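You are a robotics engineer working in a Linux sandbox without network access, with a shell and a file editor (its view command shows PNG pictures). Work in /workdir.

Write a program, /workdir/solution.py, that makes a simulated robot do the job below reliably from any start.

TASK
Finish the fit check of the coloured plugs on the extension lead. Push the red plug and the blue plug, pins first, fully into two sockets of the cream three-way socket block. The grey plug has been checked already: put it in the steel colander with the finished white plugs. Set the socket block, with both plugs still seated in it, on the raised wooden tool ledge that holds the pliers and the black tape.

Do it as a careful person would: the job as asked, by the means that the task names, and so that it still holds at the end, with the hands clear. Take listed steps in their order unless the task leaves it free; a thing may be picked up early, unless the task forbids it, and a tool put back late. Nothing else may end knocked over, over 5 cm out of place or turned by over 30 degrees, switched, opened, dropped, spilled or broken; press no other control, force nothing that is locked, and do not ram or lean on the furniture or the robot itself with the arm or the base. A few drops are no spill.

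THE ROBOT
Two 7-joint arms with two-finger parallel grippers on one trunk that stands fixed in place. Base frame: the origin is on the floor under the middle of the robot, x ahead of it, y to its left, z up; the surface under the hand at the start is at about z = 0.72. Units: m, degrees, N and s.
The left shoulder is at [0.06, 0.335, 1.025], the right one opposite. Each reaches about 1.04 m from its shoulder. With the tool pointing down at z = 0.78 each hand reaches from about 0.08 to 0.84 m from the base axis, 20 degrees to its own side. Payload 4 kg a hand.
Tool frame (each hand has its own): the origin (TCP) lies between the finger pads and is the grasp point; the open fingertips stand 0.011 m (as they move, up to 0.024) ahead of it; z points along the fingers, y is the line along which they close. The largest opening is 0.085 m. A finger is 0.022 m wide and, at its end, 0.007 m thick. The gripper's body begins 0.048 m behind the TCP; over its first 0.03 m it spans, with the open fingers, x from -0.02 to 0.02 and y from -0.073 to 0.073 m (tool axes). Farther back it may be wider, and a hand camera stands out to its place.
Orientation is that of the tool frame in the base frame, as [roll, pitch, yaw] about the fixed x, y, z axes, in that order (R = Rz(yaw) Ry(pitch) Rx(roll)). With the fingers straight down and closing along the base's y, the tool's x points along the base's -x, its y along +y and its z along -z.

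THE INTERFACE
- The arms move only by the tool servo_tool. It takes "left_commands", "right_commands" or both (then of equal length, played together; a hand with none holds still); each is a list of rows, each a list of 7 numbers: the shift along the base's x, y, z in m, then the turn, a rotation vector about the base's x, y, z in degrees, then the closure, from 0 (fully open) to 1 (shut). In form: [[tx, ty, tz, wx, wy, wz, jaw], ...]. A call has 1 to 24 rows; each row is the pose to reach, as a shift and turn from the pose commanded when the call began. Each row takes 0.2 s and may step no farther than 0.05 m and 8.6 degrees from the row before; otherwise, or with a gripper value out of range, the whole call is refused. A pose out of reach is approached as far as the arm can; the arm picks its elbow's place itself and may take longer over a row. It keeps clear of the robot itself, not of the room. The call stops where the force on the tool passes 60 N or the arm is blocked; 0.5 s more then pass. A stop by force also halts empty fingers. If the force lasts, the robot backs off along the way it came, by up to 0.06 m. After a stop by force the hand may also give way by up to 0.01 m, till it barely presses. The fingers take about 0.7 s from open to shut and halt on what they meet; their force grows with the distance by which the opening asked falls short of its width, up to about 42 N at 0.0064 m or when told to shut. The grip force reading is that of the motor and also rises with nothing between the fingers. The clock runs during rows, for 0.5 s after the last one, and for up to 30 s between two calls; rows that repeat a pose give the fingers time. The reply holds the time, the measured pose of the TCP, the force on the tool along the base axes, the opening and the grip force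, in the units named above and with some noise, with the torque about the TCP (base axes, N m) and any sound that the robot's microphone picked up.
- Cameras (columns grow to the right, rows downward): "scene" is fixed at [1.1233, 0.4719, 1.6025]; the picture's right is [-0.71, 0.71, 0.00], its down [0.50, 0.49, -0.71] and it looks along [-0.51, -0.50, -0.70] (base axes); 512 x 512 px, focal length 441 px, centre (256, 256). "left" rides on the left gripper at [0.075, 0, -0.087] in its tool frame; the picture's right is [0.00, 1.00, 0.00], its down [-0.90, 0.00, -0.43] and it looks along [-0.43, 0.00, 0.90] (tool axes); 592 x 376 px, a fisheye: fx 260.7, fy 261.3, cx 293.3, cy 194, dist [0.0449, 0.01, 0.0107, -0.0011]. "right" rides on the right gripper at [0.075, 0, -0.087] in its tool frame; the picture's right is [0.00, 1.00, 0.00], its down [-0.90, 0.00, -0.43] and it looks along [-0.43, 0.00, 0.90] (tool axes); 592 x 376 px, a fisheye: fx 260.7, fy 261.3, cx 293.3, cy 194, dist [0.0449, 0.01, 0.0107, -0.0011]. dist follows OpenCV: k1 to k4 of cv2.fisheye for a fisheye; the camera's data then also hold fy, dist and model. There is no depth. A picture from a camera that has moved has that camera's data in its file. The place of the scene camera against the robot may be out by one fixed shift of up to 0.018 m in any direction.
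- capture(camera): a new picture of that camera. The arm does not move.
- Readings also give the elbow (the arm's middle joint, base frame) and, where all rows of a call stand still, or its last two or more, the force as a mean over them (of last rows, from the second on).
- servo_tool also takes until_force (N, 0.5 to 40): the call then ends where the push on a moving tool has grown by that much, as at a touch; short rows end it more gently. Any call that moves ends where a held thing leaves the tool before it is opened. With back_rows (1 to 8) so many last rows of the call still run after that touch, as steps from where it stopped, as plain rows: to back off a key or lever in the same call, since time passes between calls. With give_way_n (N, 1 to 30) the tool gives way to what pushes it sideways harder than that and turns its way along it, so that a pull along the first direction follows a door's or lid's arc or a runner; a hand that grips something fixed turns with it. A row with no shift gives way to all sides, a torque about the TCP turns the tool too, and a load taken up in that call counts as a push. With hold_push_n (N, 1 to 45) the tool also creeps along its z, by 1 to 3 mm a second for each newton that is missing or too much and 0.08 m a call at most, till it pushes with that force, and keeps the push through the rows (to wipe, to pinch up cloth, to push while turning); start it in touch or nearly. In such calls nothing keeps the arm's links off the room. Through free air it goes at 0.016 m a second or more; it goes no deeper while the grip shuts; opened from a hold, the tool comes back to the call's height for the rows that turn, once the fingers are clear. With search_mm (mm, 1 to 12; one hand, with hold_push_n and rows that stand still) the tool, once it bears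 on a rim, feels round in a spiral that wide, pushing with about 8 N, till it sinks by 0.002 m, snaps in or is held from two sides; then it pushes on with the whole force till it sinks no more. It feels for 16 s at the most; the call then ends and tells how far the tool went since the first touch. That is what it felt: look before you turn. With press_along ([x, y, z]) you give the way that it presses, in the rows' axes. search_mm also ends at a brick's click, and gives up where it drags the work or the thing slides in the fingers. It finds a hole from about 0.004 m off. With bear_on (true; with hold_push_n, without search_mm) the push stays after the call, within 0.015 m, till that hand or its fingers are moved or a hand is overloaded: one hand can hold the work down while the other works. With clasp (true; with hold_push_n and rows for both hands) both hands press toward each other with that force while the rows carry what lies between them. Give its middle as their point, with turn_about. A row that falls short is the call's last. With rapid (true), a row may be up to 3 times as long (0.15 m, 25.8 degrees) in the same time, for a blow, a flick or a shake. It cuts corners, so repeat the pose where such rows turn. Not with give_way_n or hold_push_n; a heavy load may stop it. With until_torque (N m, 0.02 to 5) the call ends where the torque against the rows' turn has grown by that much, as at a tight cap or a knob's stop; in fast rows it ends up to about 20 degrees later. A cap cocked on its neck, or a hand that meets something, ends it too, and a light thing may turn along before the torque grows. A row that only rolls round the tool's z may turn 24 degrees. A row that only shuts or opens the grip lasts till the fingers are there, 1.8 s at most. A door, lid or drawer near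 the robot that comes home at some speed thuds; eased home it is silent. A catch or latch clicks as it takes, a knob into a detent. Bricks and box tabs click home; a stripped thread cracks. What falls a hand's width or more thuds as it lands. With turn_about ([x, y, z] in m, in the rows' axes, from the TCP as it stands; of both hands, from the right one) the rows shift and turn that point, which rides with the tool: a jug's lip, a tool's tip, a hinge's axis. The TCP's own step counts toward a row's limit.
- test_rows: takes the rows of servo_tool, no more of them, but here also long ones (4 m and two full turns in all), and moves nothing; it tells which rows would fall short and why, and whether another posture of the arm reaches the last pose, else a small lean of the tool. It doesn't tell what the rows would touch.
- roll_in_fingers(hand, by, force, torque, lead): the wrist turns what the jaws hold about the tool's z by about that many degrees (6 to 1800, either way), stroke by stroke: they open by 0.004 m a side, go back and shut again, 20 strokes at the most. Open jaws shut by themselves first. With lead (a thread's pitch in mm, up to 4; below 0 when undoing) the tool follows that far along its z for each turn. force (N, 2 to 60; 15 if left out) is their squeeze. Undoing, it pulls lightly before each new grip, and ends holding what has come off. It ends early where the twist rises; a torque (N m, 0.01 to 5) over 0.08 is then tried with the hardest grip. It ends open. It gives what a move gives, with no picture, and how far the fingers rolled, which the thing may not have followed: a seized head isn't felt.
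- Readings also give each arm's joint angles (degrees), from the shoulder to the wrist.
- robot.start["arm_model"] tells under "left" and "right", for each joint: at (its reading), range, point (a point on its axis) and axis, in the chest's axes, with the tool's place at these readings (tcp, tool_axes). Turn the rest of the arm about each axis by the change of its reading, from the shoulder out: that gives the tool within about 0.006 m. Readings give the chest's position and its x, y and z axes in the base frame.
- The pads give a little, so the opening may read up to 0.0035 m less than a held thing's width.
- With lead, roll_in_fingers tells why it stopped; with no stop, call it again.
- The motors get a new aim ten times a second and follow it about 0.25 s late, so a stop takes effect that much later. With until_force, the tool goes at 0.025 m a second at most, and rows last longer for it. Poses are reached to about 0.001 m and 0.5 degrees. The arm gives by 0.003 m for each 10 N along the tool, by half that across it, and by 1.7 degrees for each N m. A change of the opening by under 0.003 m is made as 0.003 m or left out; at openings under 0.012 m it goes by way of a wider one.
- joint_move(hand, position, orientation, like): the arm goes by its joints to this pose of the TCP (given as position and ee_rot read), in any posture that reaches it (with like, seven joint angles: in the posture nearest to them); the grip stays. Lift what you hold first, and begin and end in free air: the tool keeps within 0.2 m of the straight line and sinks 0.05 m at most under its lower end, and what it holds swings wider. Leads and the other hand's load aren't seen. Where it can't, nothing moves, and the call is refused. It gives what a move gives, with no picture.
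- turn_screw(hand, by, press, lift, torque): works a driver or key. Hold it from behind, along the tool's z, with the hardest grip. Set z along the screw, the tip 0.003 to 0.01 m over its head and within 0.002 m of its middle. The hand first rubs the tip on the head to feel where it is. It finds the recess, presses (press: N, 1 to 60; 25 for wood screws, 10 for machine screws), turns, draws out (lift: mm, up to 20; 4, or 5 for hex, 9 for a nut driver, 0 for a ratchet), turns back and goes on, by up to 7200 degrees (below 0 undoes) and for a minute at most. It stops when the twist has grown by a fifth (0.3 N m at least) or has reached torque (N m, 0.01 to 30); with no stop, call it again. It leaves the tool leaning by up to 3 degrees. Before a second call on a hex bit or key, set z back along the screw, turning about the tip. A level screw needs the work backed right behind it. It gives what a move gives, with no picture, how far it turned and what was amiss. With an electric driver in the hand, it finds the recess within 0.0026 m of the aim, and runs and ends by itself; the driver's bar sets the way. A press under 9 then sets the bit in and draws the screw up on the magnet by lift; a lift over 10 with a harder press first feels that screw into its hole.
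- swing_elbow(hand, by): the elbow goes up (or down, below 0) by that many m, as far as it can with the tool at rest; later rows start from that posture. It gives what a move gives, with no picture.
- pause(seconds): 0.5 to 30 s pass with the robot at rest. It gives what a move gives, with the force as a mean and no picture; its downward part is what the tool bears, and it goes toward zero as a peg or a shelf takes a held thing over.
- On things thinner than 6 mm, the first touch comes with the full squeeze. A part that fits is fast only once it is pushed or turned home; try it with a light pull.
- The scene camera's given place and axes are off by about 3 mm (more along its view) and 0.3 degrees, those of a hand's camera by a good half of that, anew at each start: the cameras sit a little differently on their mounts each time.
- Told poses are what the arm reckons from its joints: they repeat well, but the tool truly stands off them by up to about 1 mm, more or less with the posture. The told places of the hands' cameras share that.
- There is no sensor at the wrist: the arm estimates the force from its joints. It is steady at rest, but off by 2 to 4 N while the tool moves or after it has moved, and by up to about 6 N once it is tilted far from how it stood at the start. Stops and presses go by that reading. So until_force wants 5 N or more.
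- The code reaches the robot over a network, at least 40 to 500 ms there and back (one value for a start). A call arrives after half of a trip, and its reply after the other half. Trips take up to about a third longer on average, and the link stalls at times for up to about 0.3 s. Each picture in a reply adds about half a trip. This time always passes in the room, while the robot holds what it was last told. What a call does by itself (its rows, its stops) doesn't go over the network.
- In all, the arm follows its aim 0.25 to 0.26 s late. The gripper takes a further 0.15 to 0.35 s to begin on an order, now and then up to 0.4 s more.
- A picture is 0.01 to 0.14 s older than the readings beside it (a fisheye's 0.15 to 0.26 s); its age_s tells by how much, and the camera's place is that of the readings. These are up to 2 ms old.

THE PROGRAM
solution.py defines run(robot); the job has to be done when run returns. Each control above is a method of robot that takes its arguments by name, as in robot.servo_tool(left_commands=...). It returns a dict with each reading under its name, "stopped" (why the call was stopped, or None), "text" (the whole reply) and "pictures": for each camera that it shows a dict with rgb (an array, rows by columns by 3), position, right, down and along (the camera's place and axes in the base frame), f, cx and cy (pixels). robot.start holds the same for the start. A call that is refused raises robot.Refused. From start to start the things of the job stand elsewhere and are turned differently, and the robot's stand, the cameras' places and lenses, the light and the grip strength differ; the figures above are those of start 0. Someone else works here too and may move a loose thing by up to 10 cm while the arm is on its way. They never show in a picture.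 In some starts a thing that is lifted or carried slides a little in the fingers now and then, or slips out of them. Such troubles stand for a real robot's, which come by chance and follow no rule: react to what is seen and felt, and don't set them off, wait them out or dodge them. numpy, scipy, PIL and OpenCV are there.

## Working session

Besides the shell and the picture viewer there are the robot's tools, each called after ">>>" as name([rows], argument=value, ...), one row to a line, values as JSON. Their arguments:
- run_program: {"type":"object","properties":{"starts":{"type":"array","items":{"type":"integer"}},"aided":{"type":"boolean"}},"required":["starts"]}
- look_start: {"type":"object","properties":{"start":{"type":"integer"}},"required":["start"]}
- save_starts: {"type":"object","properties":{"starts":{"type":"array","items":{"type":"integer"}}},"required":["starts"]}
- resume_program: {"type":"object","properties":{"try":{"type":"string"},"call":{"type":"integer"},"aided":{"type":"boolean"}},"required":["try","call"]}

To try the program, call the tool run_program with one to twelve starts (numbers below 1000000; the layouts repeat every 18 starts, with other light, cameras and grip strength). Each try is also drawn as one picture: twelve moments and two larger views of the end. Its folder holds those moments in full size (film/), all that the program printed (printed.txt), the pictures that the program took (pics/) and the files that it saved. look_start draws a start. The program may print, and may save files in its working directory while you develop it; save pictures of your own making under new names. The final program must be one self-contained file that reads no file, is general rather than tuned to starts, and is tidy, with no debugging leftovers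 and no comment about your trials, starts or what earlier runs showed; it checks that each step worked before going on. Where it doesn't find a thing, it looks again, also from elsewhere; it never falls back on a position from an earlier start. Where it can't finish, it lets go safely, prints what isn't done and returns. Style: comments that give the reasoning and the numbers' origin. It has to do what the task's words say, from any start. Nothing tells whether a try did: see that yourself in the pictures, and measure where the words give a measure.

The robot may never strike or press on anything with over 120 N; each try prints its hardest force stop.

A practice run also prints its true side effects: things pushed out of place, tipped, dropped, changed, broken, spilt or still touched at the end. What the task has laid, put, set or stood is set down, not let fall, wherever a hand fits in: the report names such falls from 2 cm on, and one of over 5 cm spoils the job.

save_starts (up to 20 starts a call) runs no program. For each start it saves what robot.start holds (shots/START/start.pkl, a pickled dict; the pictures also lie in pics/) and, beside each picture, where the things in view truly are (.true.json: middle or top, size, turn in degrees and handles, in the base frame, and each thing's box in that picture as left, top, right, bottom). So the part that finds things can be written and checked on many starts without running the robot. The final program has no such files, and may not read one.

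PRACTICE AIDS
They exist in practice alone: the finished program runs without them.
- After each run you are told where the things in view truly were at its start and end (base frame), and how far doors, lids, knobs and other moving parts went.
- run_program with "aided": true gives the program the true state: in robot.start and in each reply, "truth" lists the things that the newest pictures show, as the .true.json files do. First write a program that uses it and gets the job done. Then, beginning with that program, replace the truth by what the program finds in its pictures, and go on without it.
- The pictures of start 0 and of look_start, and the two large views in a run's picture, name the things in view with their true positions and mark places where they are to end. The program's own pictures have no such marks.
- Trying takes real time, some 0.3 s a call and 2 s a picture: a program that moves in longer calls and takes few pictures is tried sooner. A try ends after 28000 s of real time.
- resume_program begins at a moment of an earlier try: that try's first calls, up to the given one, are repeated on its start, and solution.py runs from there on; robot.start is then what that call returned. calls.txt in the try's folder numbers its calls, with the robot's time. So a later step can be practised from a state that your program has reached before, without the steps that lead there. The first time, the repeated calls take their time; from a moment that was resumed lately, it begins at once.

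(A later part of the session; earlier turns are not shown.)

```bash
cd /workdir && sed -n 331,800p src/d_job.py; cat src/z_dev.py
```

```text
        right.move(point + 0.016 * UP, axes)
        touched = right.lower(point[2] - 0.016)
        top = right.height
        shift = pin_to_hole(right.look(), block, name, Place(right.point, right.azimuth))
        if touched and shift is not None:
            right.rise(0.003)
            right.move(right.point + shift, step=0.005)
            right.lower(top - PIN_LONG, step=0.002)
            if right.height > top - 0.004:      # on the holes' rims: feel round for them
                right.move(at_height(right.point, top + 0.002))
                right.play([(right.point, right.axes)] * 3, hold_push_n=10, search_mm=4)
            if right.height < top - 0.004:
                return True
        right.move(at_height(right.point, top + 0.04))
        return False

    def insert(self, name):
        """Push the plug in the right hand into its socket, and let go."""
        right = self.right
        right.snapped = False
        if not any(self.enter_socket(name) for _ in range(4)):
            raise Trouble(f"the pins of the {name} plug do not enter the socket")
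        right.lower(right.point[2] - PIN_LONG - 0.025, PUSH, step=0.002)
        self.seated.append(name)
        right.open(PLUG_THICK + 0.012)
        right.rise(0.045)

    def caught(self, name):
        """Whether a plug in the block is fast. If not, it ends in the right hand again."""
        right = self.right
        if right.snapped:
            return True
        # It may have slid in the fingers under the push, so it is pressed again from behind.
        view = self.close_in(right, "block", partial(self.over_socket, name, height=0.11))
        block = self.places["block"]
        if block.rated(standing_rating(view, name)) < 0.3:
            self.seated.remove(name)
            raise Trouble(f"the {name} plug is not in its socket")
        tail, axes = self.over_socket(name, block, SEATED_HIGH + fingertips(0))
        right.aim_fingers(0)
        right.move(tail + 0.022 * UP, axes)
        right.shut()
        right.lower(tail[2] - 0.02, PUSH, step=0.002)
        proud = right.height - tail[2]
        flush = abs(proud) < 0.0012
        right.move(tail + 0.022 * UP)
        if right.snapped or (flush and self.loose[name] == 2):
            return True

        # Still no snap: a light pull takes the block along, or else the plug comes out.
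        right.open(PLUG_THICK + 0.016)
        right.lower(block.point[2] + BLOCK_HIGH + IN_RIGHT + max(proud, 0))
        if abs(right.shut() - PLUG_THICK) > 0.004:
            right.open(PLUG_THICK + 0.016)
            raise Trouble(f"the fingers find no {name} plug in its socket")
        before = right.look()
        right.rise(0.01)
        if came_along(before, right.look(), block, 0.01):
            right.lower(right.point[2] - 0.015)
            right.open(PLUG_THICK + 0.012)
            right.rise(0.045)
            return True
        right.load = PLUG_THICK
        self.seated.remove(name)
        right.rise(0.045)
        if not flush:
            raise Trouble(f"the {name} plug stood {proud:.3f} m proud of the block")
        self.loose[name] += 1
        if not self.seated:     # the block's ends may have been mistaken
            block.angle = wrap(block.angle + 180)
        return False

    # ---- the colander

    def see_colander(self, lookouts):
        for point in lookouts:
            self.right.move(at_height(point, DESK + 0.24), attitude(0, 20))
            colander = find_colander(self.right.look())
            if colander:
                return colander.point
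        raise Trouble("cannot see the colander")

    def put_grey_away(self):
        # A hand that leans out by 20 degrees reaches the colander; the plug is gripped
        # with the same lean, so that it is level again when it is set down.
        def leaning(plug):
            return [attitude(half_turns(plug.angle, 0), 20)]

        right = self.right
        self.survey("grey")
        self.bring_in_reach(right, "grey", leaning)
        self.right.travel(at_height((0.68, -0.2), DESK + 0.24), attitude(0, 20))
        middle = self.see_colander([(0.68, -0.2), (0.72, -0.38), (0.66, -0.05)])
        self.pick(right, "grey", leaning)
        right.move(at_height(right.point, CLEAR))
        for _ in range(3):
            expected = middle
            right.move(at_height(expected - [0.02, 0, 0], CLEAR + 0.01), attitude(0, 20))
            seen = find_colander(right.look())
            middle = seen.point if seen else self.see_colander([expected - [0.06, 0, 0]])
            if seen and apart(middle, expected) < 0.015:
                break
        else:
            raise Trouble("cannot get a steady look at the colander")
        right.move(at_height(right.point, DESK + 0.085))
        self.set_down(right, DESK - 0.003)
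        spot = right.point
        right.move(at_height(spot, CLEAR + 0.02))
        seen = find_colander(right.look())
        if seen and apart(seen.point, spot) > COLANDER_RADIUS - 0.03:
            raise Trouble("the colander was no longer under the grey plug")
        self.finished.add("grey")

    # ---- the ledge

    def see_ledge(self):
        """The ledge, and a view from over its front part, where nothing of it is hidden."""
        left = self.left
        left.park()
        for point in ((0.5, 0.25), (0.6, 0.35), (0.5, 0.15), (0.42, 0.3)):
            left.move(at_height(point, LOOKOUT_HEIGHT))
            ledge = find_ledge(left.look())
            if ledge:
                left.move(at_height(ledge.at(0.11), LOOKOUT_HEIGHT))
                view = left.look()
                ledge = find_ledge(view)
            if ledge:
                return ledge, view
        raise Trouble("cannot see the ledge")

    def shelve_block(self):
        """Carry the block to the ledge till it is seen standing there with both plugs."""
        def grips(block):
            """Either way round, whichever keeps the wrist in range; leaning if need be."""
            azimuth = wrap(block.angle, 225)
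            return [attitude(azimuth + 180 * (azimuth < 170), lean) for lean in (0, 20, -20)]

        left = self.left
        self.right.park()
        for _ in range(3):
            ledge, view = self.see_ledge()
            block = find_block(view, Grid.around(ledge.at(0.1), LEDGE_WIDE / 2), self.seated)
            if block:
                along, across = ledge.local(block.at(*BLOCK_OUTLINE.T))
                if (along.min() > 0.01 and np.abs(across).max() < LEDGE_WIDE / 2 - 0.01
                        and all(block.rated(standing_rating(view, name)) > 0.3 for name in SOCKETS)):
                    self.finished.add("block")
                    left.park()
                    return
                self.places = {"block": block}
            else:
                along, room = free_lane(view, ledge)
                if room < BLOCK_WIDE / 2 + 0.008:
                    raise Trouble("cannot see a free place on the ledge")
                self.lane = replace(ledge, point=ledge.at(along))
                self.survey("block")
                self.bring_in_reach(left, "block", grips)
            self.pick(left, "block", grips)
            self.carry_block()
        raise Trouble("the socket block does not stand well on the ledge")

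    def carry_block(self):
        """The block lands with its lead end still over the ledge's near side, so that the
        lead hangs clear of it, and is then slid to the middle with the lead trailing."""
        left, lane = self.left, self.lane
        axes = turned((lane.angle - 90 - self.places["block"].angle) * UP) @ left.axes

        def over(across, height):
            return tcp_for(lane.at(0, across, TIP_GAP + height), axes, BLOCK_WIDE)

        left.rise(0.03)
        left.move(over(-LEDGE_WIDE / 2 - 0.08, 0.025), axes, step=0.03)
        left.move(over(-LEDGE_WIDE / 2 + 0.033, 0.025), step=0.03)
        if not left.lower(over(0, -0.012)[2]):
            raise Trouble("the ledge is not where it was seen")
        left.move(at_height(over(-0.01, 0), left.point[2] + 0.0005), step=0.012)
        self.set_down(left, lane.point[2] - 0.012)
        left.rise(HOVER)

    # ---- after a mishap

    def recover(self):
        """Set down whatever is still held, and bring both hands up and out of the way."""
        for arm in (self.right, self.left):
            if arm.load:
                self.other(arm).park()
                try:
                    arm.move(at_height(arm.point, max(arm.point[2], CLEAR - 0.02)))
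                    self.put_on_desk(arm, self.free_spot(arm.point, 0.06))
                except Trouble as trouble:
                    print(trouble)
        for arm in (self.right, self.left):
            arm.park()


def run(robot):
    job, failures = Job(robot), Counter()
    job.left.park()
    job.right.park()
    while job.open_steps():
        words, step = job.open_steps()[0]
        try:
            step()
        except (Trouble, robot.Refused) as trouble:
            print(f"trying to {words}: {trouble}")
            failures[words] += 1
            job.recover()
            if failures[words] == 6:
                break
    left_to_do = [words for words, _ in job.open_steps()]
    print("not done: " + "; ".join(left_to_do) if left_to_do else "all done")


# ---- development hooks
import pickle as _pk, inspect as _ins, time as _tm, traceback as _tb
_run=run; _L=[]; _P=[]; _T={}
def _w(*a): _L.append(' '.join(str(x) for x in a))
def _who(n=2): return '<'.join([f.function for f in _ins.stack()[n:] if f.function not in ('run','call','<genexpr>','<listcomp>','<lambda>','play','move','wrapped','look','<module>','_run_code','_run_module_as_main')][:3])
class _Spy:
    def __init__(s,r): s.r=r; s.start=r.start; s.Refused=r.Refused; s.n=0; s.note(r.start)
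    def note(s,o):
        for t in o.get('truth') or []:
            old=_T.get(t['name']); _T[t['name']]=t
            if old and 'centre' in t and t['name'].split()[0] in('red','blue','grey','three-way','steel','green') and (np.abs(np.subtract(old['centre'],t['centre'])).max()>0.0015 or abs(old.get('tilt',0)-t.get('tilt',0))>1):
                _w('      T',t['name'][:9],t['centre'],t.get('yaw'),t.get('tilt'))
    def __getattr__(s,name):
        def call(**kw):
            o=getattr(s.r,name)(**kw); s.n+=1; who=_who()
            side=kw.get('camera') or kw.get('hand') or ('left' if 'left_commands' in kw else 'right')
            if name=='capture':
                _w(s.n,'PIC',len(_P),side,who); _P.append(dict(tag=who,cam=side,pic=o['pictures'][side],truth=o.get('truth') or [],read={k:v for k,v in o.items() if k.startswith(('left_','right_'))})); s.note(o)
            else:
                ex=[l[:150].replace('; the commanded pose is now the measured one','') for l in o['text'].split('\n') if not l.startswith(('left_','right_','chest','t:','left joints','right joints'))]
                ex=['TOUCH' if 'as much as was asked' in l else l for l in ex]
                _w(s.n,o['t'],side[0].upper(),who,o[side+'_position'],'w',o[side+'_gripper_width'],'f',o[side+'_force'][2],[round(v) for v in o[side+'_joint angles']] if name=='joint_move' or [l for l in ex if l!='TOUCH'] else '',*ex)
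            return o
        return call
def _fmt(r):
    if isinstance(r,Place): return f'Place({np.round(r.point[:2],4)} {r.angle:.1f} s{r.score:.2f})'
    if isinstance(r,np.ndarray): return str(np.round(r,4)) if r.size<6 else f'n{r.size} {r.min():.3f}..{r.max():.3f}'
    if isinstance(r,(float,np.floating,tuple)): return str(np.round(r,4))
    return str(r)
def _spy(f):
    def wrapped(*a,**k):
        r=f(*a,**k)
        if _P and f.__name__.startswith(('find','lead_on','lead_m','pin')): _P[-1].setdefault('calls',[]).append((f.__name__,[(tuple(x.point),x.angle) if isinstance(x,Place) else x for x in a[1:] if not isinstance(x,Grid)].__repr__(),(r.point,r.angle,r.score) if isinstance(r,Place) else r))
        _w('      =',f.__name__,*[x for x in a if isinstance(x,(str,int))],_fmt(r))
        return r
    return wrapped
for _n in ('find_plug','find_block','lead_on_top','came_along','lead_mark','pin_to_hole','find_colander','find_ledge','free_lane'): globals()[_n]=_spy(globals()[_n])
for _n in ('free_spot','caught'): setattr(Job,_n,_spy(getattr(Job,_n)))
_print=print
def print(*a): _w('PRINT',*a); _print(*a)
def run(robot):
    try: _run(_Spy(robot))
    except Exception: _w(_tb.format_exc()); raise
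    finally:
        _pk.dump(_P,open('log.pkl','wb')); open('log.txt','w').write('\n'.join(_L)+'\n')
```

```bash
cd /workdir && for f in dev/rp.py dev/sum.sh dev/t5.py dev/kin.py dev/mont.py dev/dist.py; do echo "--- $f"; cat $f; done; ls runs | tail -30; cat layouts.txt | head -40
```

```text
--- dev/rp.py
import sys,os
os.environ['OMP_NUM_THREADS']='1'
sys.path.insert(0,'/workdir/dev')
from lg import *
exec(open('/workdir/src/a_head.py').read()); exec(open('/workdir/src/b_vision.py').read())
def views(run):
    mats={}
    for i,e in enumerate(log(run)):
        v=View(e['pic'],mats.get(e['cam'])); mats[e['cam']]=v.mat
        yield i,e,v
--- dev/sum.sh
#!/bin/sh
for r in /workdir/runs/$1_*; do echo "== $(basename $r): $(tail -1 $r/calls.txt | cut -d' ' -f1-3) snaps $(grep -c 'heard: snap' $r/log.txt) lifts $(grep -c 'shut<lift_lead' $r/log.txt)"; grep -E "PRINT|Error|heard: [^s]|left the tool|= came_along" $r/log.txt | cut -c1-170 | head -${2:-8}; done
--- dev/t5.py
# block / plug finders on all logged pictures
exec(open('/workdir/dev/rp.py').read())
import time,glob,ast
from multiprocessing import Pool
what=sys.argv[1].split(',')
NAME=dict(block='three-way socket block',red='red plug',blue='blue plug',grey='grey plug',green='green plug')
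def one(run):
    out=[]; seen=set()
    for i,e,v in views(run):
        for c in e.get('calls',[]):
            arg=eval(c[1].replace('np.float64',''))if c[0] in('find_block','find_plug') else None
            if c[0]=='find_block': name='block'
            elif c[0]=='find_plug': name=arg[0]
            else: continue
            if name not in what: continue
            key=(name,e['tag'],tuple(np.round(v.origin,2)),str(arg))
            if key in seen: continue
            seen.add(key)
            t=tr(e,NAME[name]); 
            if t is None and 'survey' not in e['tag']: continue
            grid=WORKSPACE if e['tag'].startswith('survey') else Grid.around(np.array(t['centre']),0.14,0.003)
            t0=time.process_time()
            p=find_block(v,grid,arg[0]) if name=='block' else find_plug(v,name,grid)
            dt=time.process_time()-t0
            err=None if p is None or t is None else apart(p.point,t['centre'])*1000
            out.append((run,i,name,e['tag'][:24],str(arg[0]) if name=='block' else '',None if p is None else round(p.score,2),None if err is None else round(err,1),t is not None,round(dt,2)))
    return out
runs=sorted(r.split('/')[-2] for r in glob.glob('/workdir/runs/'+(sys.argv[2] if len(sys.argv)>2 else '*')+'/log.pkl') if r.split('/')[-2]>='009')
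with Pool(2) as P: R=sum(P.map(one,runs),[])
for name in what:
    r=[x for x in R if x[2]==name]; good=[x for x in r if x[6] is not None and x[6]<7]
    print(name,len(r),'good',len(good),'min score',sorted(x[5] for x in good)[:8],'time',np.mean([x[8] for x in r]))
    for x in r:
        if x not in good and (x[7] or x[5]): print('  ',x)
--- dev/kin.py
import numpy as np, pickle
from scipy.spatial.transform import Rotation as Rot
from scipy.optimize import least_squares
S=pickle.load(open('/workdir/shots/0/start.pkl','rb')); M=S['arm_model']; CH=np.array(S['chest position'])
def fk(side,q,links=False):
    m=M[side]; R=np.eye(3); t=np.zeros(3); pts=[]
    for a,p,q0,qq in zip(m['axis'],m['point'],m['at'],q):
        a=np.array(a)/np.linalg.norm(a); p=np.array(p); r=Rot.from_rotvec(a*(qq-q0),degrees=True).as_matrix()
        pts.append(R@p+t+CH)
        t=R@(p-r@p)+t; R=R@r
    out=(R@np.array(m['tcp'])+t+CH, R@np.array(m['tool_axes']).T)
    return out+(np.array(pts),) if links else out
def ik(side,p,R,q0,w=1e-4):
    lo,hi=np.array(M[side]['range']).T; q0=np.clip(q0,lo+0.01,hi-0.01)
    def f(q):
        a,b=fk(side,q); return np.r_[(a-p)*10,Rot.from_matrix(b@R.T).as_rotvec(),w*(q-q0)]
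    s=least_squares(f,q0,bounds=(lo,hi)); return s.x,np.linalg.norm(s.fun[:6])
if __name__=='__main__':
    print(fk('right',[8.2, 67.0, -51.4, 119.8, 130.3, 80.2, 40.2]))
    print(fk('right',[13.4, 71.8, -56.3, 61.0, 56.2, 72.0, 116.5]))
    print(fk('left',[-19.7, 14.1, -30.4, 91.7, 7.1, 76.1, 168.5]))
--- dev/mont.py
import sys
from PIL import Image
def mont(fs,out,cols=2,scale=1.0,crop=None):
    ims=[Image.open(f).convert('RGB') if isinstance(f,str) else Image.fromarray(f) for f in fs]
    if crop: ims=[i.crop(crop) for i in ims]
    ims=[i.resize((int(i.width*scale),int(i.height*scale)),Image.BICUBIC) for i in ims]
    w=max(i.width for i in ims);h=max(i.height for i in ims)
    W=Image.new('RGB',(w*cols,h*((len(ims)+cols-1)//cols)))
    for j,i in enumerate(ims): W.paste(i,(w*(j%cols),h*(j//cols)))
    W.save(out)
if __name__=='__main__':
    mont(sys.argv[4:],sys.argv[1],int(sys.argv[2]),float(sys.argv[3]))
--- dev/dist.py
exec(open('/workdir/dev/rp.py').read())
import glob
for run in sorted(r.split('/')[-2] for r in glob.glob(f'/workdir/runs/{sys.argv[1]}*/log.pkl')):
    last={}
    for i,e in enumerate(log(run)):
        for t in e['truth']:
            n=t['name']
            if 'centre' not in t or n in('white plug','extension cord','lead plug','stripped cord end') : continue
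            c=np.array(t['centre']); o=last.get(n); last[n]=c
            if o is not None and abs(o[2]-c[2])<0.004 and apart(o,c)>0.012 and (c[2]<0.745 or n not in('red plug','blue plug','grey plug','three-way socket block')): print(run,i,e['tag'][:30],n,o,c,t.get('yaw'),t.get('tilt'))
008_start30
008_start33
009_start39
010_start39
011_start36
011_start38
011_start44
011_start46
011_start47
011_start48
011_start51
011_start52
012_start48
013_start47
014_start47
015_start54
015_start56
015_start58
015_start62
015_start65
015_start66
015_start69
015_start70
016_start59
016_start61
016_start63
016_start67
016_start72
016_start74
016_start80
--- 0 [0.4367, 0.1434, 1.0993] [0.4473, -0.3088, 1.056] [1.1233 0.4719 1.6025]
black scr [.666,.32,.814] 95.0 slr | blue plug [.55,-.075,.727] -9.0 slr | glass cup [.766,.239,.839] -9.0 slr | green plu [.58,-.45,.727] -9.0 slr | grey plug [.6,-.3,.727] -9.0 slr | insulatin [.714,.271,.814] -7.0 slr | red plug [.55,.025,.727] -9.0 slr | steel col [.825,-.194,.763] -117.0 slr | steel pli [.652,.232,.809] -9.0 slr | three-way [.614,-.169,.73] 22.0 slr | tool ledg [.65,.275,.805] -9.0 slr
--- 1 [0.5171, 0.167, 1.0407] [0.4331, -0.3283, 1.0749] [0.8852 0.7045 1.5027]
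black scr [.616,.32,.814] 95.0 slr | blue plug [.5,-.075,.727] -9.0 slr | extension [.477,.033,.698] None slr | glass cup [.716,.239,.839] -9.0 slr | grey plug [.55,-.3,.727] -9.0 slr | insulatin [.664,.271,.814] -7.0 slr | lead plug [.683,.07,.724] 48.0 slr | left box  [.797,.149,.79] None slr | plug cove [.683,.07,.731] 48.0 slr | red plug [.5,.025,.727] -9.0 slr | steel col [.775,-.194,.763] -117.0 slr | steel pli [.602,.232,.809] -9.0 slr | three-way [.489,-.186,.73] 26.0 slr | tool ledg [.6,.275,.805] -9.0 slr | white plu [.737,.07,.761] 172.0 slr
--- 2 [0.4201, 0.1877, 1.0693] [0.4294, -0.1643, 1.0915] [ 1.2586 -0.1632  1.6244]
black scr [.666,.37,.814] 95.0 slr | blue plug [.55,-.025,.727] -9.0 slr | extension [.538,.096,.698] None slr | glass cup [.766,.289,.839] -9.0 slr | grey plug [.6,-.25,.727] -9.0 slr | insulatin [.714,.321,.814] -7.0 slr | red plug [.55,.075,.727] -9.0 slr | steel col [.825,-.144,.763] -117.0 slr | steel pli [.652,.282,.809] -9.0 slr | three-way [.594,.026,.73] -92.0 slr | tool ledg [.65,.325,.805] -9.0 slr
--- 3 [0.4356, 0.1465, 1.1041] [0.5007, -0.3524, 1.0206] [ 0.8607 -0.5303  1.6886]
black scr [.666,.32,.814] 95.0 slr | blue plug [.55,-.075,.727] -9.0 slr | glass cup [.766,.239,.839] -9.0 slr | green plu [.58,-.45,.727] -9.0 slr | grey plug [.6,-.3,.727] -9.0 slr | insulatin [.714,.271,.814] -7.0 slr | orange te [.71,-.484,.726] .0 slr | red plug [.55,.025,.727] -9.0 slr | steel col [.825,-.194,.763] -117.0 slr | steel pli [.652,.232,.809] -9.0 slr | three-way [.588,-.166,.73] -9.0 slr | tool ledg [.65,.275,.805] -9.0 slr | white plu [.797,-.25,.737] 85.0 ssslllrrr
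--- 4 [0.4541, 0.073, 1.0474] [0.4412, -0.3171, 1.1192] [1.0122 0.5306 1.5993]
black scr [.616,.32,.814] 95.0 slr | blue plug [.5,-.075,.727] -9.0 slr | extension [.453,.007,.677] None slr | glass cup [.716,.239,.839] -9.0 slr | grey plug [.55,-.3,.727] -9.0 slr | insulatin [.664,.271,.814] -7.0 slr | lead plug [.683,.07,.724] 48.0 slr | plug cove [.683,.07,.731] 48.0 slr | red plug [.5,.025,.727] -9.0 slr | steel col [.775,-.194,.763] -117.0 slr | steel pli [.602,.232,.809] -9.0 slr | three-way [.546,-.175,.73] -17.0 slr | tool ledg [.6,.275,.805] -9.0 slr | white plu [.737,.07,.761] 172.0 ssllrr
--- 5 [0.4471, 0.108, 1.1183] [0.4406, -0.3188, 1.0996] [ 1.3124 -0.125   1.5957]
black scr [.666,.32,.814] 95.0 slr | blue plug [.55,-.075,.727] -9.0 slr | glass cup [.766,.239,.839] -9.0 slr | green plu [.58,-.45,.727] -9.0 slr | grey plug [.6,-.3,.727] -9.0 slr | insulatin [.714,.271,.814] -7.0 slr | red plug [.55,.025,.727] -9.0 slr | steel col [.825,-.194,.763] -117.0 slr | steel pli [.652,.232,.809] -9.0 slr | three-way [.571,-.177,.73] -65.0 slr | tool ledg [.65,.275,.805] -9.0 slr
--- 6 [0.4451, 0.1156, 1.084] [0.4542, -0.2978, 1.0856] [1.1995 0.8802 1.7102]
black scr [.666,.32,.814] 95.0 slr | blue plug [.55,-.075,.727] -9.0 slr | extension [.516,.072,.678] None slr | glass cup [.766,.239,.839] -9.0 slr | green plu [.58,-.45,.727] -9.0 slr | grey plug [.6,-.3,.727] -9.0 slr | insulatin [.714,.271,.814] -7.0 slr | red plug [.55,.025,.727] -9.0 slr | steel col [.825,-.194,.763] -117.0 slr | steel pli [.652,.232,.809] -9.0 slr | three-way [.605,-.204,.73] -15.0 slr | tool ledg [.65,.275,.805] -9.0 slr
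--- 7 [0.4298, 0.163, 1.0961] [0.39, -0.244, 1.122] [ 0.9309 -0.6714  1.4499]
black scr [.616,.37,.814] 95.0 slr | blue plug [.5,-.025,.727] -9.0 slr | extension [.486,.082,.697] None slr | glass cup [.716,.289,.839] -9.0 slr | green plu [.53,-.4,.727] -9.0 slr | grey plug [.55,-.25,.727] -9.0 slr | insulatin [.664,.321,.814] -7.0 slr | plug cove [.683,.12,.731] 48.0 slr | red plug [.5,.075,.727] -9.0 slr | steel col [.775,-.144,.763] -117.0 slr | steel pli [.602,.282,.809] -9.0 slr | three-way [.536,-.134,.73] 44.0 slr | tool ledg [.6,.325,.805] -9.0 slr
--- 8 [0.4451, 0.116, 1.0506] [0.4728, -0.2667, 1.0861] [0.8103 0.5794 1.665 ]
black scr [.666,.32,.814] 95.0 slr | blue plug [.55,-.075,.727] -9.0 slr | extension [.519,.104,.672] None slr | glass cup [.766,.239,.839] -9.0 slr | green plu [.58,-.45,.727] -9.0 slr | grey plug [.6,-.3,.727] -9.0 slr | insulatin [.714,.271,.814] -7.0 slr | lead plug [.733,.07,.724] 48.0 slr | plug cove [.733,.07,.731] 48.0 slr | red plug [.55,.025,.727] -9.0 slr | steel col [.825,-.194,.763] -117.0 slr | steel pli [.652,.232,.809] -9.0 slr | three-way [.603,-.152,.73] 149.0 slr | tool ledg [.65,.275,.805] -9.0 slr
--- 9 [0.4496, 0.0961, 1.1] [0.3976, -0.2314, 1.1001] [0.9655 0.6963 1.4212]
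black scr [.566,.32,.814] 95.0 slr | blue plug [.45,-.075,.727] -9.0 slr | extension [.416,.08,.675] None slr | glass cup [.666,.239,.839] -9.0 slr | grey plug [.5,-.3,.727] -9.0 slr | insulatin [.614,.271,.814] -7.0 slr | lead plug [.633,.07,.724] 48.0 slr | plug cove [.633,.07,.731] 48.0 slr | red plug [.45,.025,.727] -9.0 slr | steel col [.725,-.194,.763] -117.0 slr | steel pli [.552,.232,.809] -9.0 slr | three-way [.488,-.199,.73] -177.0 slr | tool ledg [.55,.275,.805] -9.0 slr | white plu [.687,.07,.761] 172.0 ssllrr
--- 10 [0.5134, 0.179, 1.0358] [0.4122, -0.2041, 1.0878] [ 0.7027 -0.5947  1.626 ]
black scr [.666,.37,.814] 95.0 slr | blue plug [.55,-.025,.727] -9.0 slr | extension [.524,.183,.672] None slr | glass cup [.766,.289,.839] -9.0 slr | grey plug [.6,-.25,.727] -9.0 slr | insulatin [.714,.321,.814] -7.0 slr | lead plug [.733,.12,.724] 48.0 slr | plug cove [.733,.12,.731] 48.0 slr | red plug [.55,.075,.727] -9.0 slr | steel col [.825,-.144,.763] -117.0 slr | steel pli [.652,.282,.809] -9.0 slr | three-way [.626,.013,.73] -18.0 slr | tool ledg [.65,.325,.805] -9.0 slr | white plu [.787,.12,.761] 172.0 ssllrr
--- 11 [0.4284, 0.1662, 1.0883] [0.4943, -0.2259, 1.0656] [1.0675 0.7551 1.4202]
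black scr [.666,.37,.814] 95.0 slr | blue plug [.55,-.025,.727] -9.0 slr | extension [.518,.1,.689] None slr | glass cup [.766,.289,.839] -9.0 slr | green plu [.58,-.4,.727] -9.0 slr | grey plug [.6,-.25,.727] -9.0 slr | insulatin [.714,.321,.814] -7.0 slr | red plug [.55,.075,.727] -9.0 slr | steel col [.825,-.144,.763] -117.0 slr | steel pli [.652,.282,.809] -9.0 slr | three-way [.496,-.104,.73] 51.0 slr | tool ledg [.65,.325,.805] -9.0 slr | white plu [.772,-.121,.74] 161.0 ssslllrrr
--- 12 [0.4362, 0.1469, 1.063] [0.5002, -0.21, 1.031] [ 1.1073 -0.3995  1.5962]
black scr [.616,.37,.814] 95.0 slr | blue plug [.5,-.025,.727] -9.0 slr | extension [.465,.136,.674] None slr | glass cup [.716,.289,.839] -9.0 slr | green plu [.53,-.4,.727] -9.0 slr | grey plug [.55,-.25,.727] -9.0 slr | insulatin [.664,.321,.814] -7.0 slr | red plug [.5,.075,.727] -9.0 slr | steel col [.775,-.144,.763] -117.0 slr | steel pli [.602,.282,.809] -9.0 slr | three-way [.469,-.117,.73] 127.0 slr | tool ledg [.6,.325,.805] -9.0 slr | white plu [.722,-.121,.74] 161.0 ssslllrrr
--- 13 [0.4494, 0.0977, 1.0543] [0.4607, -0.2892, 1.0318] [1.2297 0.4753 1.3872]
black scr [.566,.32,.814] 95.0 slr | blue plug [.45,-.075,.727] -9.0 slr | glass cup [.666,.239,.839] -9.0 slr | green plu [.48,-.45,.727] -9.0 slr | grey plug [.5,-.3,.727] -9.0 slr | insulatin [.614,.271,.814] -7.0 slr | plug cove [.633,.07,.731] 48.0 slr | red plug [.45,.025,.727] -9.0 slr | steel col [.725,-.194,.763] -117.0 slr | steel pli [.552,.232,.809] -9.0 slr | three-way [.522,-.196,.73] -167.0 slr | tool ledg [.55,.275,.805] -9.0 slr | white plu [.672,-.171,.74] 161.0 ssslllrrr
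--- 14 [0.4489, 0.102, 1.0438] [0.3911, -0.2425, 1.1071] [1.1698 0.5747 1.4759]
black scr [.666,.32,.814] 95.0 slr | blue plug [.55,-.075,.727] -9.0 slr | extension [.516,.09,.674] None slr | glass cup [.766,.239,.839] -9.0 slr | grey plug [.6,-.3,.727] -9.0 slr | insulatin [.714,.271,.814] -7.0 slr | lead plug [.733,.07,.724] 48.0 slr | plug cove [.733,.07,.731] 48.0 slr | red plug [.55,.025,.727] -9.0 slr | steel col [.825,-.194,.763] -117.0 slr | steel pli [.652,.232,.809] -9.0 slr | three-way [.583,-.186,.73] 169.0 slr | tool ledg [.65,.275,.805] -9.0 slr | white plu [.787,.07,.761] 172.0 slr
--- 15 [0.5149, 0.173, 1.0266] [0.4075, -0.2126, 1.1115] [ 0.605  -0.7395  1.4832]
black scr [.616,.37,.814] 95.0 slr | blue plug [.5,-.025,.727] -9.0 slr | extension [.464,.123,.678] None slr | glass cup [.716,.289,.839] -9.0 slr | grey plug [.55,-.25,.727] -9.0 slr | insulatin [.664,.321,.814] -7.0 slr | lead plug [.683,.12,.724] 48.0 slr | left box  [.797,.199,.79] None slr | plug cove [.683,.12,.731] 48.0 slr | red plug [.5,.075,.727] -9.0 slr | steel col [.775,-.144,.763] -117.0 slr | steel pli [.602,.282,.809] -9.0 slr | three-way [.463,-.11,.73] -178.0 slr | tool ledg [.6,.325,.805] -9.0 slr | white plu [.737,.12,.761] 172.0 slr
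--- 16 [0.4546, 0.0685, 1.0882] [0.4467, -0.3095, 1.1123] [1.0523 0.2477 1.6787]
black scr [.566,.27,.814] 95.0 slr | blue plug [.45,-.125,.727] -9.0 slr | extension [.422,-.007,.692] None slr | glass cup [.666,.189,.839] -9.0 slr | grey plug [.5,-.35,.727] -9.0 slr | insulatin [.614,.221,.814] -7.0 slr | lead plug [.633,.02,.724] 48.0 slr | left box  [.747,.099,.79] None slr | plug cove [.633,.02,.731] 48.0 slr | red plug [.45,-.025,.727] -9.0 slr | steel col [.725,-.244,.763] -117.0 slr | steel pli [.552,.182,.809] -9.0 slr | three-way [.429,-.209,.73] 34.0 slr | tool ledg [.55,.225,.805] -9.0 slr | white plu [.687,.02,.761] 172.0 slr
--- 17 [0.4541, 0.0707, 1.0286] [0.4749, -0.2644, 1.0288] [ 0.9227 -0.6251  1.5896]
black scr [.666,.32,.814] 95.0 slr | blue plug [.55,-.075,.727] -9.0 slr | extension [.517,.084,.674] None slr | glass cup [.766,.239,.839] -9.0 slr | green plu [.58,-.45,.727] -9.0 slr | grey plug [.6,-.3,.727] -9.0 slr | insulatin [.714,.271,.814] -7.0 slr | lead plug [.733,.07,.724] 48.0 slr | plug cove [.733,.07,.731] 48.0 slr | red plug [.55,.025,.727] -9.0 slr | steel col [.825,-.194,.763] -117.0 slr | steel pli [.652,.232,.809] -9.0 slr | three-way [.605,-.192,.73] -18.0 slr | tool ledg [.65,.275,.805] -9.0 slr | white plu [.772,-.171,.74] 161.0 slr
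```

View /workdir/start0/pics/000_scene.png

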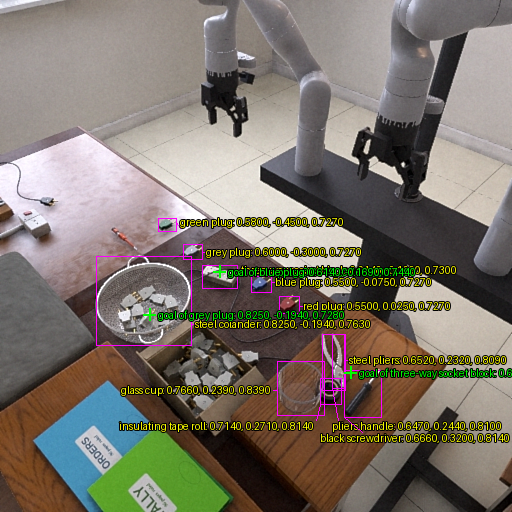

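```bash
cd /workdir && cat dev/lg.py; sed -n 1,140p runs/016_start61/log.txt | cut -c1-150
```

```text
import pickle,glob,sys
sys.path.insert(0,'/workdir/dev')
def log(run): return pickle.load(open(f'/workdir/runs/{run}/log.pkl','rb'))
def get(run,tag,cam=None): return [e for e in log(run) if e['tag']==tag and cam in(None,e['cam'])]
def tr(e,name):
    for t in e['truth']:
        if t['name']==name: return t
1 2.4 L park [0.5004, 0.25, 1.0003] w 0.0852 f -0.1 [2, 22, -12, 88, 5, 70, 166]
2 10.6 R park [0.5, -0.2998, 0.9999] w 0.0852 f -0.9 [0, 21, -5, 90, 2, 70, -6]
3 12.5 R travel<survey<seat_plug [0.5603, -0.2014, 1.0008] w 0.0852 f -1.4 
4 PIC 0 right survey<seat_plug
      = find_block Place([ 0.5355 -0.1332] -45.4 s1.29)
      = find_plug red Place([0.5161 0.0745] 11.2 s0.64)
      = find_plug blue Place([ 0.4996 -0.0228] 178.8 s0.80)
      = find_plug grey Place([ 0.55   -0.2514] -180.0 s0.94)
      = find_plug green Place([ 0.5315 -0.4003] -178.1 s0.88)
5 17.8 R travel<close_in<uncover [0.5358, -0.1336, 0.8704] w 0.0852 f -0.8 
6 18.8 R travel<close_in<uncover [0.5357, -0.1337, 0.8205] w 0.0852 f -0.7 
7 PIC 1 right close_in<uncover<seat_plug
      = find_block Place([ 0.5358 -0.1348] -45.4 s1.57)
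      = lead_on_top block []
8 21.8 R travel<find_lead_end<seat_plug [0.5347, -0.1331, 0.8696] w 0.0852 f -1.0 
9 23.2 R travel<find_lead_end<seat_plug [0.613, -0.2414, 0.8695] w 0.0852 f -0.8 
10 24.8 R travel<find_lead_end<seat_plug [0.6126, -0.2417, 0.8557] w 0.0852 f -1.3 
11 PIC 2 right find_lead_end<seat_plug
      = find_block Place([ 0.5343 -0.1331] -45.8 s1.47)
      = lead_mark 1 0.1679
12 27.4 R travel<find_lead_end<seat_plug [0.4297, -0.0563, 0.8703] w 0.0852 f -0.7 
13 28.2 R travel<find_lead_end<seat_plug [0.4303, -0.0565, 0.8551] w 0.0852 f 0.5 
14 PIC 3 right find_lead_end<seat_plug
      = find_block Place([ 0.5381 -0.1354] -45.4 s1.48)
      = lead_mark -1 0.0461
15 30.1 R park<pick<seat_plug [0.4303, -0.057, 0.9403] w 0.0852 f -2.4 
16 32.7 R park<pick<seat_plug [0.4994, -0.2996, 0.9998] w 0.0852 f -1.7 [2, 20, -3, 90, 1, 70, -5]
17 38.2 L travel<close_in<uncover [0.5158, 0.0748, 0.8698] w 0.0401 f 0.1 
18 39.2 L travel<close_in<uncover [0.5162, 0.0753, 0.8076] w 0.0401 f -0.4 
19 PIC 4 left close_in<uncover<pick
      = find_plug red Place([0.5016 0.0735] 179.4 s0.94)
20 44.8 L travel<close_in<uncover [0.5014, 0.0732, 0.8076] w 0.0401 f 0.3 
21 PIC 5 left close_in<uncover<pick
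      = find_plug red Place([0.4981 0.076 ] 179.4 s0.88)
      = lead_on_top red []
22 46.0 L grip<pick<seat_plug [0.4982, 0.0758, 0.7723] w 0.0401 f -1.0 
23 47.8 L lower<grip<pick [0.4978, 0.0765, 0.7464] w 0.0403 f 3.6 
24 49.4 L shut<grip<pick [0.4985, 0.0778, 0.7476] w 0.0283 f 5.1 
25 50.6 L hand_over<seat_plug [0.4978, 0.0755, 0.8302] w 0.0283 f 1.0 
26 53.6 L hand_over<seat_plug [0.5136, -0.0639, 0.8496] w 0.0283 f -1.8 
27 56.6 R hand_over<seat_plug [0.5603, -0.1098, 0.9011] w 0.0365 f -0.4 
28 58.7 R hand_over<seat_plug [0.5345, -0.0838, 0.8544] w 0.0365 f -0.1 
29 60.5 R shut<hand_over<seat_plug [0.5353, -0.0849, 0.855] w 0.0149 f -0.2 
30 61.9 L open<hand_over<seat_plug [0.5137, -0.064, 0.8491] w 0.0504 f -2.7 
31 62.9 L hand_over<seat_plug [0.4805, -0.0301, 0.8862] w 0.0504 f -0.8 
32 65.4 L hand_over<seat_plug [0.45, 0.1202, 0.9498] w 0.0499 f -2.0 
33 67.9 L park<hand_over<seat_plug [0.5, 0.2501, 1.0] w 0.0504 f -1.3 [2, 22, -12, 89, 5, 70, 166]
34 69.5 R travel<close_in<enter_socket [0.5564, -0.1549, 0.871] w 0.0149 f -0.4 
35 70.5 R travel<close_in<enter_socket [0.5566, -0.1547, 0.8298] w 0.0149 f -0.4 
36 PIC 6 right close_in<enter_socket<insert
      T red plug [0.556, -0.155, 0.809] -135.0 0
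      = find_block Place([ 0.5354 -0.1341] -45.0 s1.54)
37 72.6 R enter_socket<insert<seat_plug [0.546, -0.145, 0.8068] w 0.0149 f -0.7 
38 74.9 R lower<enter_socket<insert [0.5467, -0.1444, 0.7887] w 0.0149 f 0.4  TOUCH
39 PIC 7 right enter_socket<insert<seat_plug
      T red plug [0.546, -0.145, 0.768] -135.0 1
      = pin_to_hole red [ 0.0102 -0.0088  0.    ]
40 76.0 R rise<enter_socket<insert [0.546, -0.1447, 0.7917] w 0.0149 f -1.2 
41 77.3 R enter_socket<insert<seat_plug [0.5565, -0.1533, 0.7916] w 0.0149 f -0.3 
42 79.5 R lower<enter_socket<insert [0.5562, -0.1532, 0.7828] w 0.0149 f -0.4  TOUCH
43 83.3 R lower<insert<seat_plug [0.5574, -0.153, 0.7715] w 0.0149 f 1.6 [15, 48, -7, 88, 8, 44, 19] heard: snap TOUCH
44 84.5 R open<insert<seat_plug [0.556, -0.1531, 0.7705] w 0.0269 f 0.5 
45 85.5 R rise<insert<seat_plug [0.5556, -0.1533, 0.8154] w 0.0269 f -1.3 
      = caught red True
46 86.6 R travel<survey<seat_plug [0.5565, -0.1537, 0.8701] w 0.0269 f -1.6 
47 88.5 R travel<survey<seat_plug [0.5588, -0.2001, 0.9992] w 0.0269 f -1.1 
48 PIC 8 right survey<seat_plug
      T red plug [0.557, -0.153, 0.751] -135.0 0
      = find_block Place([ 0.5364 -0.1344] -45.4 s1.46)
      = find_plug blue Place([ 0.4994 -0.0245] -179.4 s0.84)
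      = find_plug grey Place([ 0.5504 -0.2517] 178.8 s0.92)
      = find_plug green Place([ 0.5323 -0.4005] -180.0 s0.89)
49 94.5 R travel<close_in<uncover [0.535, -0.1348, 0.8694] w 0.0847 f 0.4 
50 95.5 R travel<close_in<uncover [0.5351, -0.1345, 0.8188] w 0.0847 f 0.6 
51 PIC 9 right close_in<uncover<seat_plug
      = find_block Place([ 0.5361 -0.135 ] -45.0 s1.64)
      = lead_on_top block []
52 99.3 R park<pick<seat_plug [0.5351, -0.1346, 0.9386] w 0.0847 f -1.1 
53 101.5 R park<pick<seat_plug [0.5, -0.3004, 0.9995] w 0.0847 f 0.1 [2, 20, -3, 90, 1, 69, -5]
54 103.7 L travel<close_in<uncover [0.4998, -0.0256, 0.8704] w 0.0391 f 0.1 
55 104.7 L travel<close_in<uncover [0.4996, -0.0252, 0.808] w 0.0391 f 0.0 
56 PIC 10 left close_in<uncover<pick
      = find_plug blue Place([ 0.4988 -0.024 ] -180.0 s0.97)
      = lead_on_top blue []
57 105.8 L grip<pick<seat_plug [0.4993, -0.0249, 0.7721] w 0.0391 f -0.5 
58 107.6 L lower<grip<pick [0.4986, -0.0244, 0.7458] w 0.0391 f 0.9 
59 109.2 L shut<grip<pick [0.4986, -0.0244, 0.7458] w 0.0283 f 1.3 
60 110.4 L hand_over<seat_plug [0.4985, -0.0239, 0.8307] w 0.0283 f -0.2 
61 113.4 L hand_over<seat_plug [0.5143, -0.0644, 0.8492] w 0.0283 f -1.9 
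62 116.2 R hand_over<seat_plug [0.5604, -0.1094, 0.9021] w 0.036 f 0.4 
63 118.4 R hand_over<seat_plug [0.5337, -0.0836, 0.8548] w 0.036 f -0.5 
64 120.6 R shut<hand_over<seat_plug [0.5342, -0.0838, 0.8558] w 0.0149 f -0.8 
65 122.0 L open<hand_over<seat_plug [0.5141, -0.0641, 0.8496] w 0.0499 f -2.1 
66 123.0 L hand_over<seat_plug [0.4803, -0.0309, 0.8866] w 0.0499 f -3.1 
67 125.5 L hand_over<seat_plug [0.4501, 0.1201, 0.9499] w 0.0499 f -2.5 
68 128.0 L park<hand_over<seat_plug [0.5004, 0.2499, 1.0003] w 0.0499 f -0.1 [2, 22, -12, 88, 5, 70, 165]
69 129.8 R travel<close_in<enter_socket [0.517, -0.115, 0.8713] w 0.0149 f -0.4 
70 130.8 R travel<close_in<enter_socket [0.5172, -0.1149, 0.8304] w 0.0149 f 0.2 
71 PIC 11 right close_in<enter_socket<insert
      T blue plug [0.517, -0.115, 0.81] -135.0 0
      = find_block Place([ 0.5369 -0.1348] -45.4 s1.49)
72 134.1 R enter_socket<insert<seat_plug [0.5277, -0.1245, 0.8061] w 0.0149 f -1.3 
73 136.4 R lower<enter_socket<insert [0.5277, -0.1247, 0.7882] w 0.0149 f 1.5  TOUCH
74 PIC 12 right enter_socket<insert<seat_plug
      T blue plug [0.528, -0.125, 0.768] -135.0 0
      = pin_to_hole blue [-0.0102  0.0109  0.    ]
75 137.4 R rise<enter_socket<insert [0.5276, -0.1248, 0.7915] w 0.0149 f -1.3 
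76 138.6 R enter_socket<insert<seat_plug [0.517, -0.1136, 0.7913] w 0.0149 f -1.2 
77 140.8 R lower<enter_socket<insert [0.5177, -0.1133, 0.7827] w 0.0149 f 0.9  TOUCH
78 144.5 R lower<insert<seat_plug [0.5178, -0.1133, 0.7712] w 0.0149 f 1.6 [21, 46, -7, 93, 8, 41, 13] heard: snap TOUCH
79 145.9 R open<insert<seat_plug [0.5169, -0.1141, 0.7703] w 0.0269 f 0.0 
80 146.9 R rise<insert<seat_plug [0.5172, -0.114, 0.8154] w 0.0269 f 0.5 
      = caught blue True
81 148.1 R travel<survey<put_grey_away [0.517, -0.1136, 0.87] w 0.0269 f -1.6 
82 150.6 R travel<survey<put_grey_away [0.5592, -0.1995, 0.9987] w 0.0269 f -0.5 
83 PIC 13 right survey<put_grey_away
      T blue plug [0.518, -0.113, 0.751] -135.0 0
      = find_block Place([ 0.5358 -0.133 ] -44.2 s1.51)
      = find_plug grey Place([ 0.5495 -0.2509] 178.8 s0.94)
      = find_plug green Place([ 0.5318 -0.3993] 179.4 s0.89)
84 156.0 R travel<put_grey_away [0.6795, -0.2006, 0.9586] w 0.0269 f 0.4 
85 156.8 R see_colander<put_grey_away [0.6788, -0.2003, 0.9585] w 0.0269 f 0.3 
86 PIC 14 right see_colander<put_grey_away
      = find_colander Place([ 0.7737 -0.1476] 0.0 s1.01)
87 159.1 R travel<close_in<uncover [0.5399, -0.2511, 0.8685] w 0.0401 f -0.7 
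88 160.1 R travel<close_in<uncover [0.5407, -0.2508, 0.8086] w 0.0401 f 0.5 
89 PIC 15 right close_in<uncover<pick
      = find_plug grey Place([ 0.5483 -0.2507] -179.4 s0.93)
      = lead_on_top grey []
90 161.9 R grip<pick<put_grey_away [0.5387, -0.2509, 0.773] w 0.0401 f 0.7 
91 163.7 R lower<grip<pick [0.5395, -0.2503, 0.747] w 0.0401 f 1.7 
92 165.3 R shut<grip<pick [0.5393, -0.2504, 0.7467] w 0.0283 f 1.7 
93 166.8 R put_grey_away [0.5395, -0.2507, 0.8695] w 0.0283 f -1.2 
94 168.7 R put_grey_away [0.7528, -0.1477, 0.8785] w 0.0283 f -1.3 
95 PIC 16 right put_grey_away
      T grey plug [0.764, -0.147, 0.86] -91.0 90
      = find_colander Place([ 0.7748 -0.1459] 0.0 s0.95)
96 170.4 R put_grey_away [0.7529, -0.1478, 0.8042] w 0.0283 f -1.1 
97 174.1 R lower<set_down<put_grey_away [0.7532, -0.1478, 0.7663] w 0.0283 f 1.4  TOUCH
98 175.5 R open<set_down<put_grey_away [0.7529, -0.1477, 0.766] w 0.0391 f -0.5 
```

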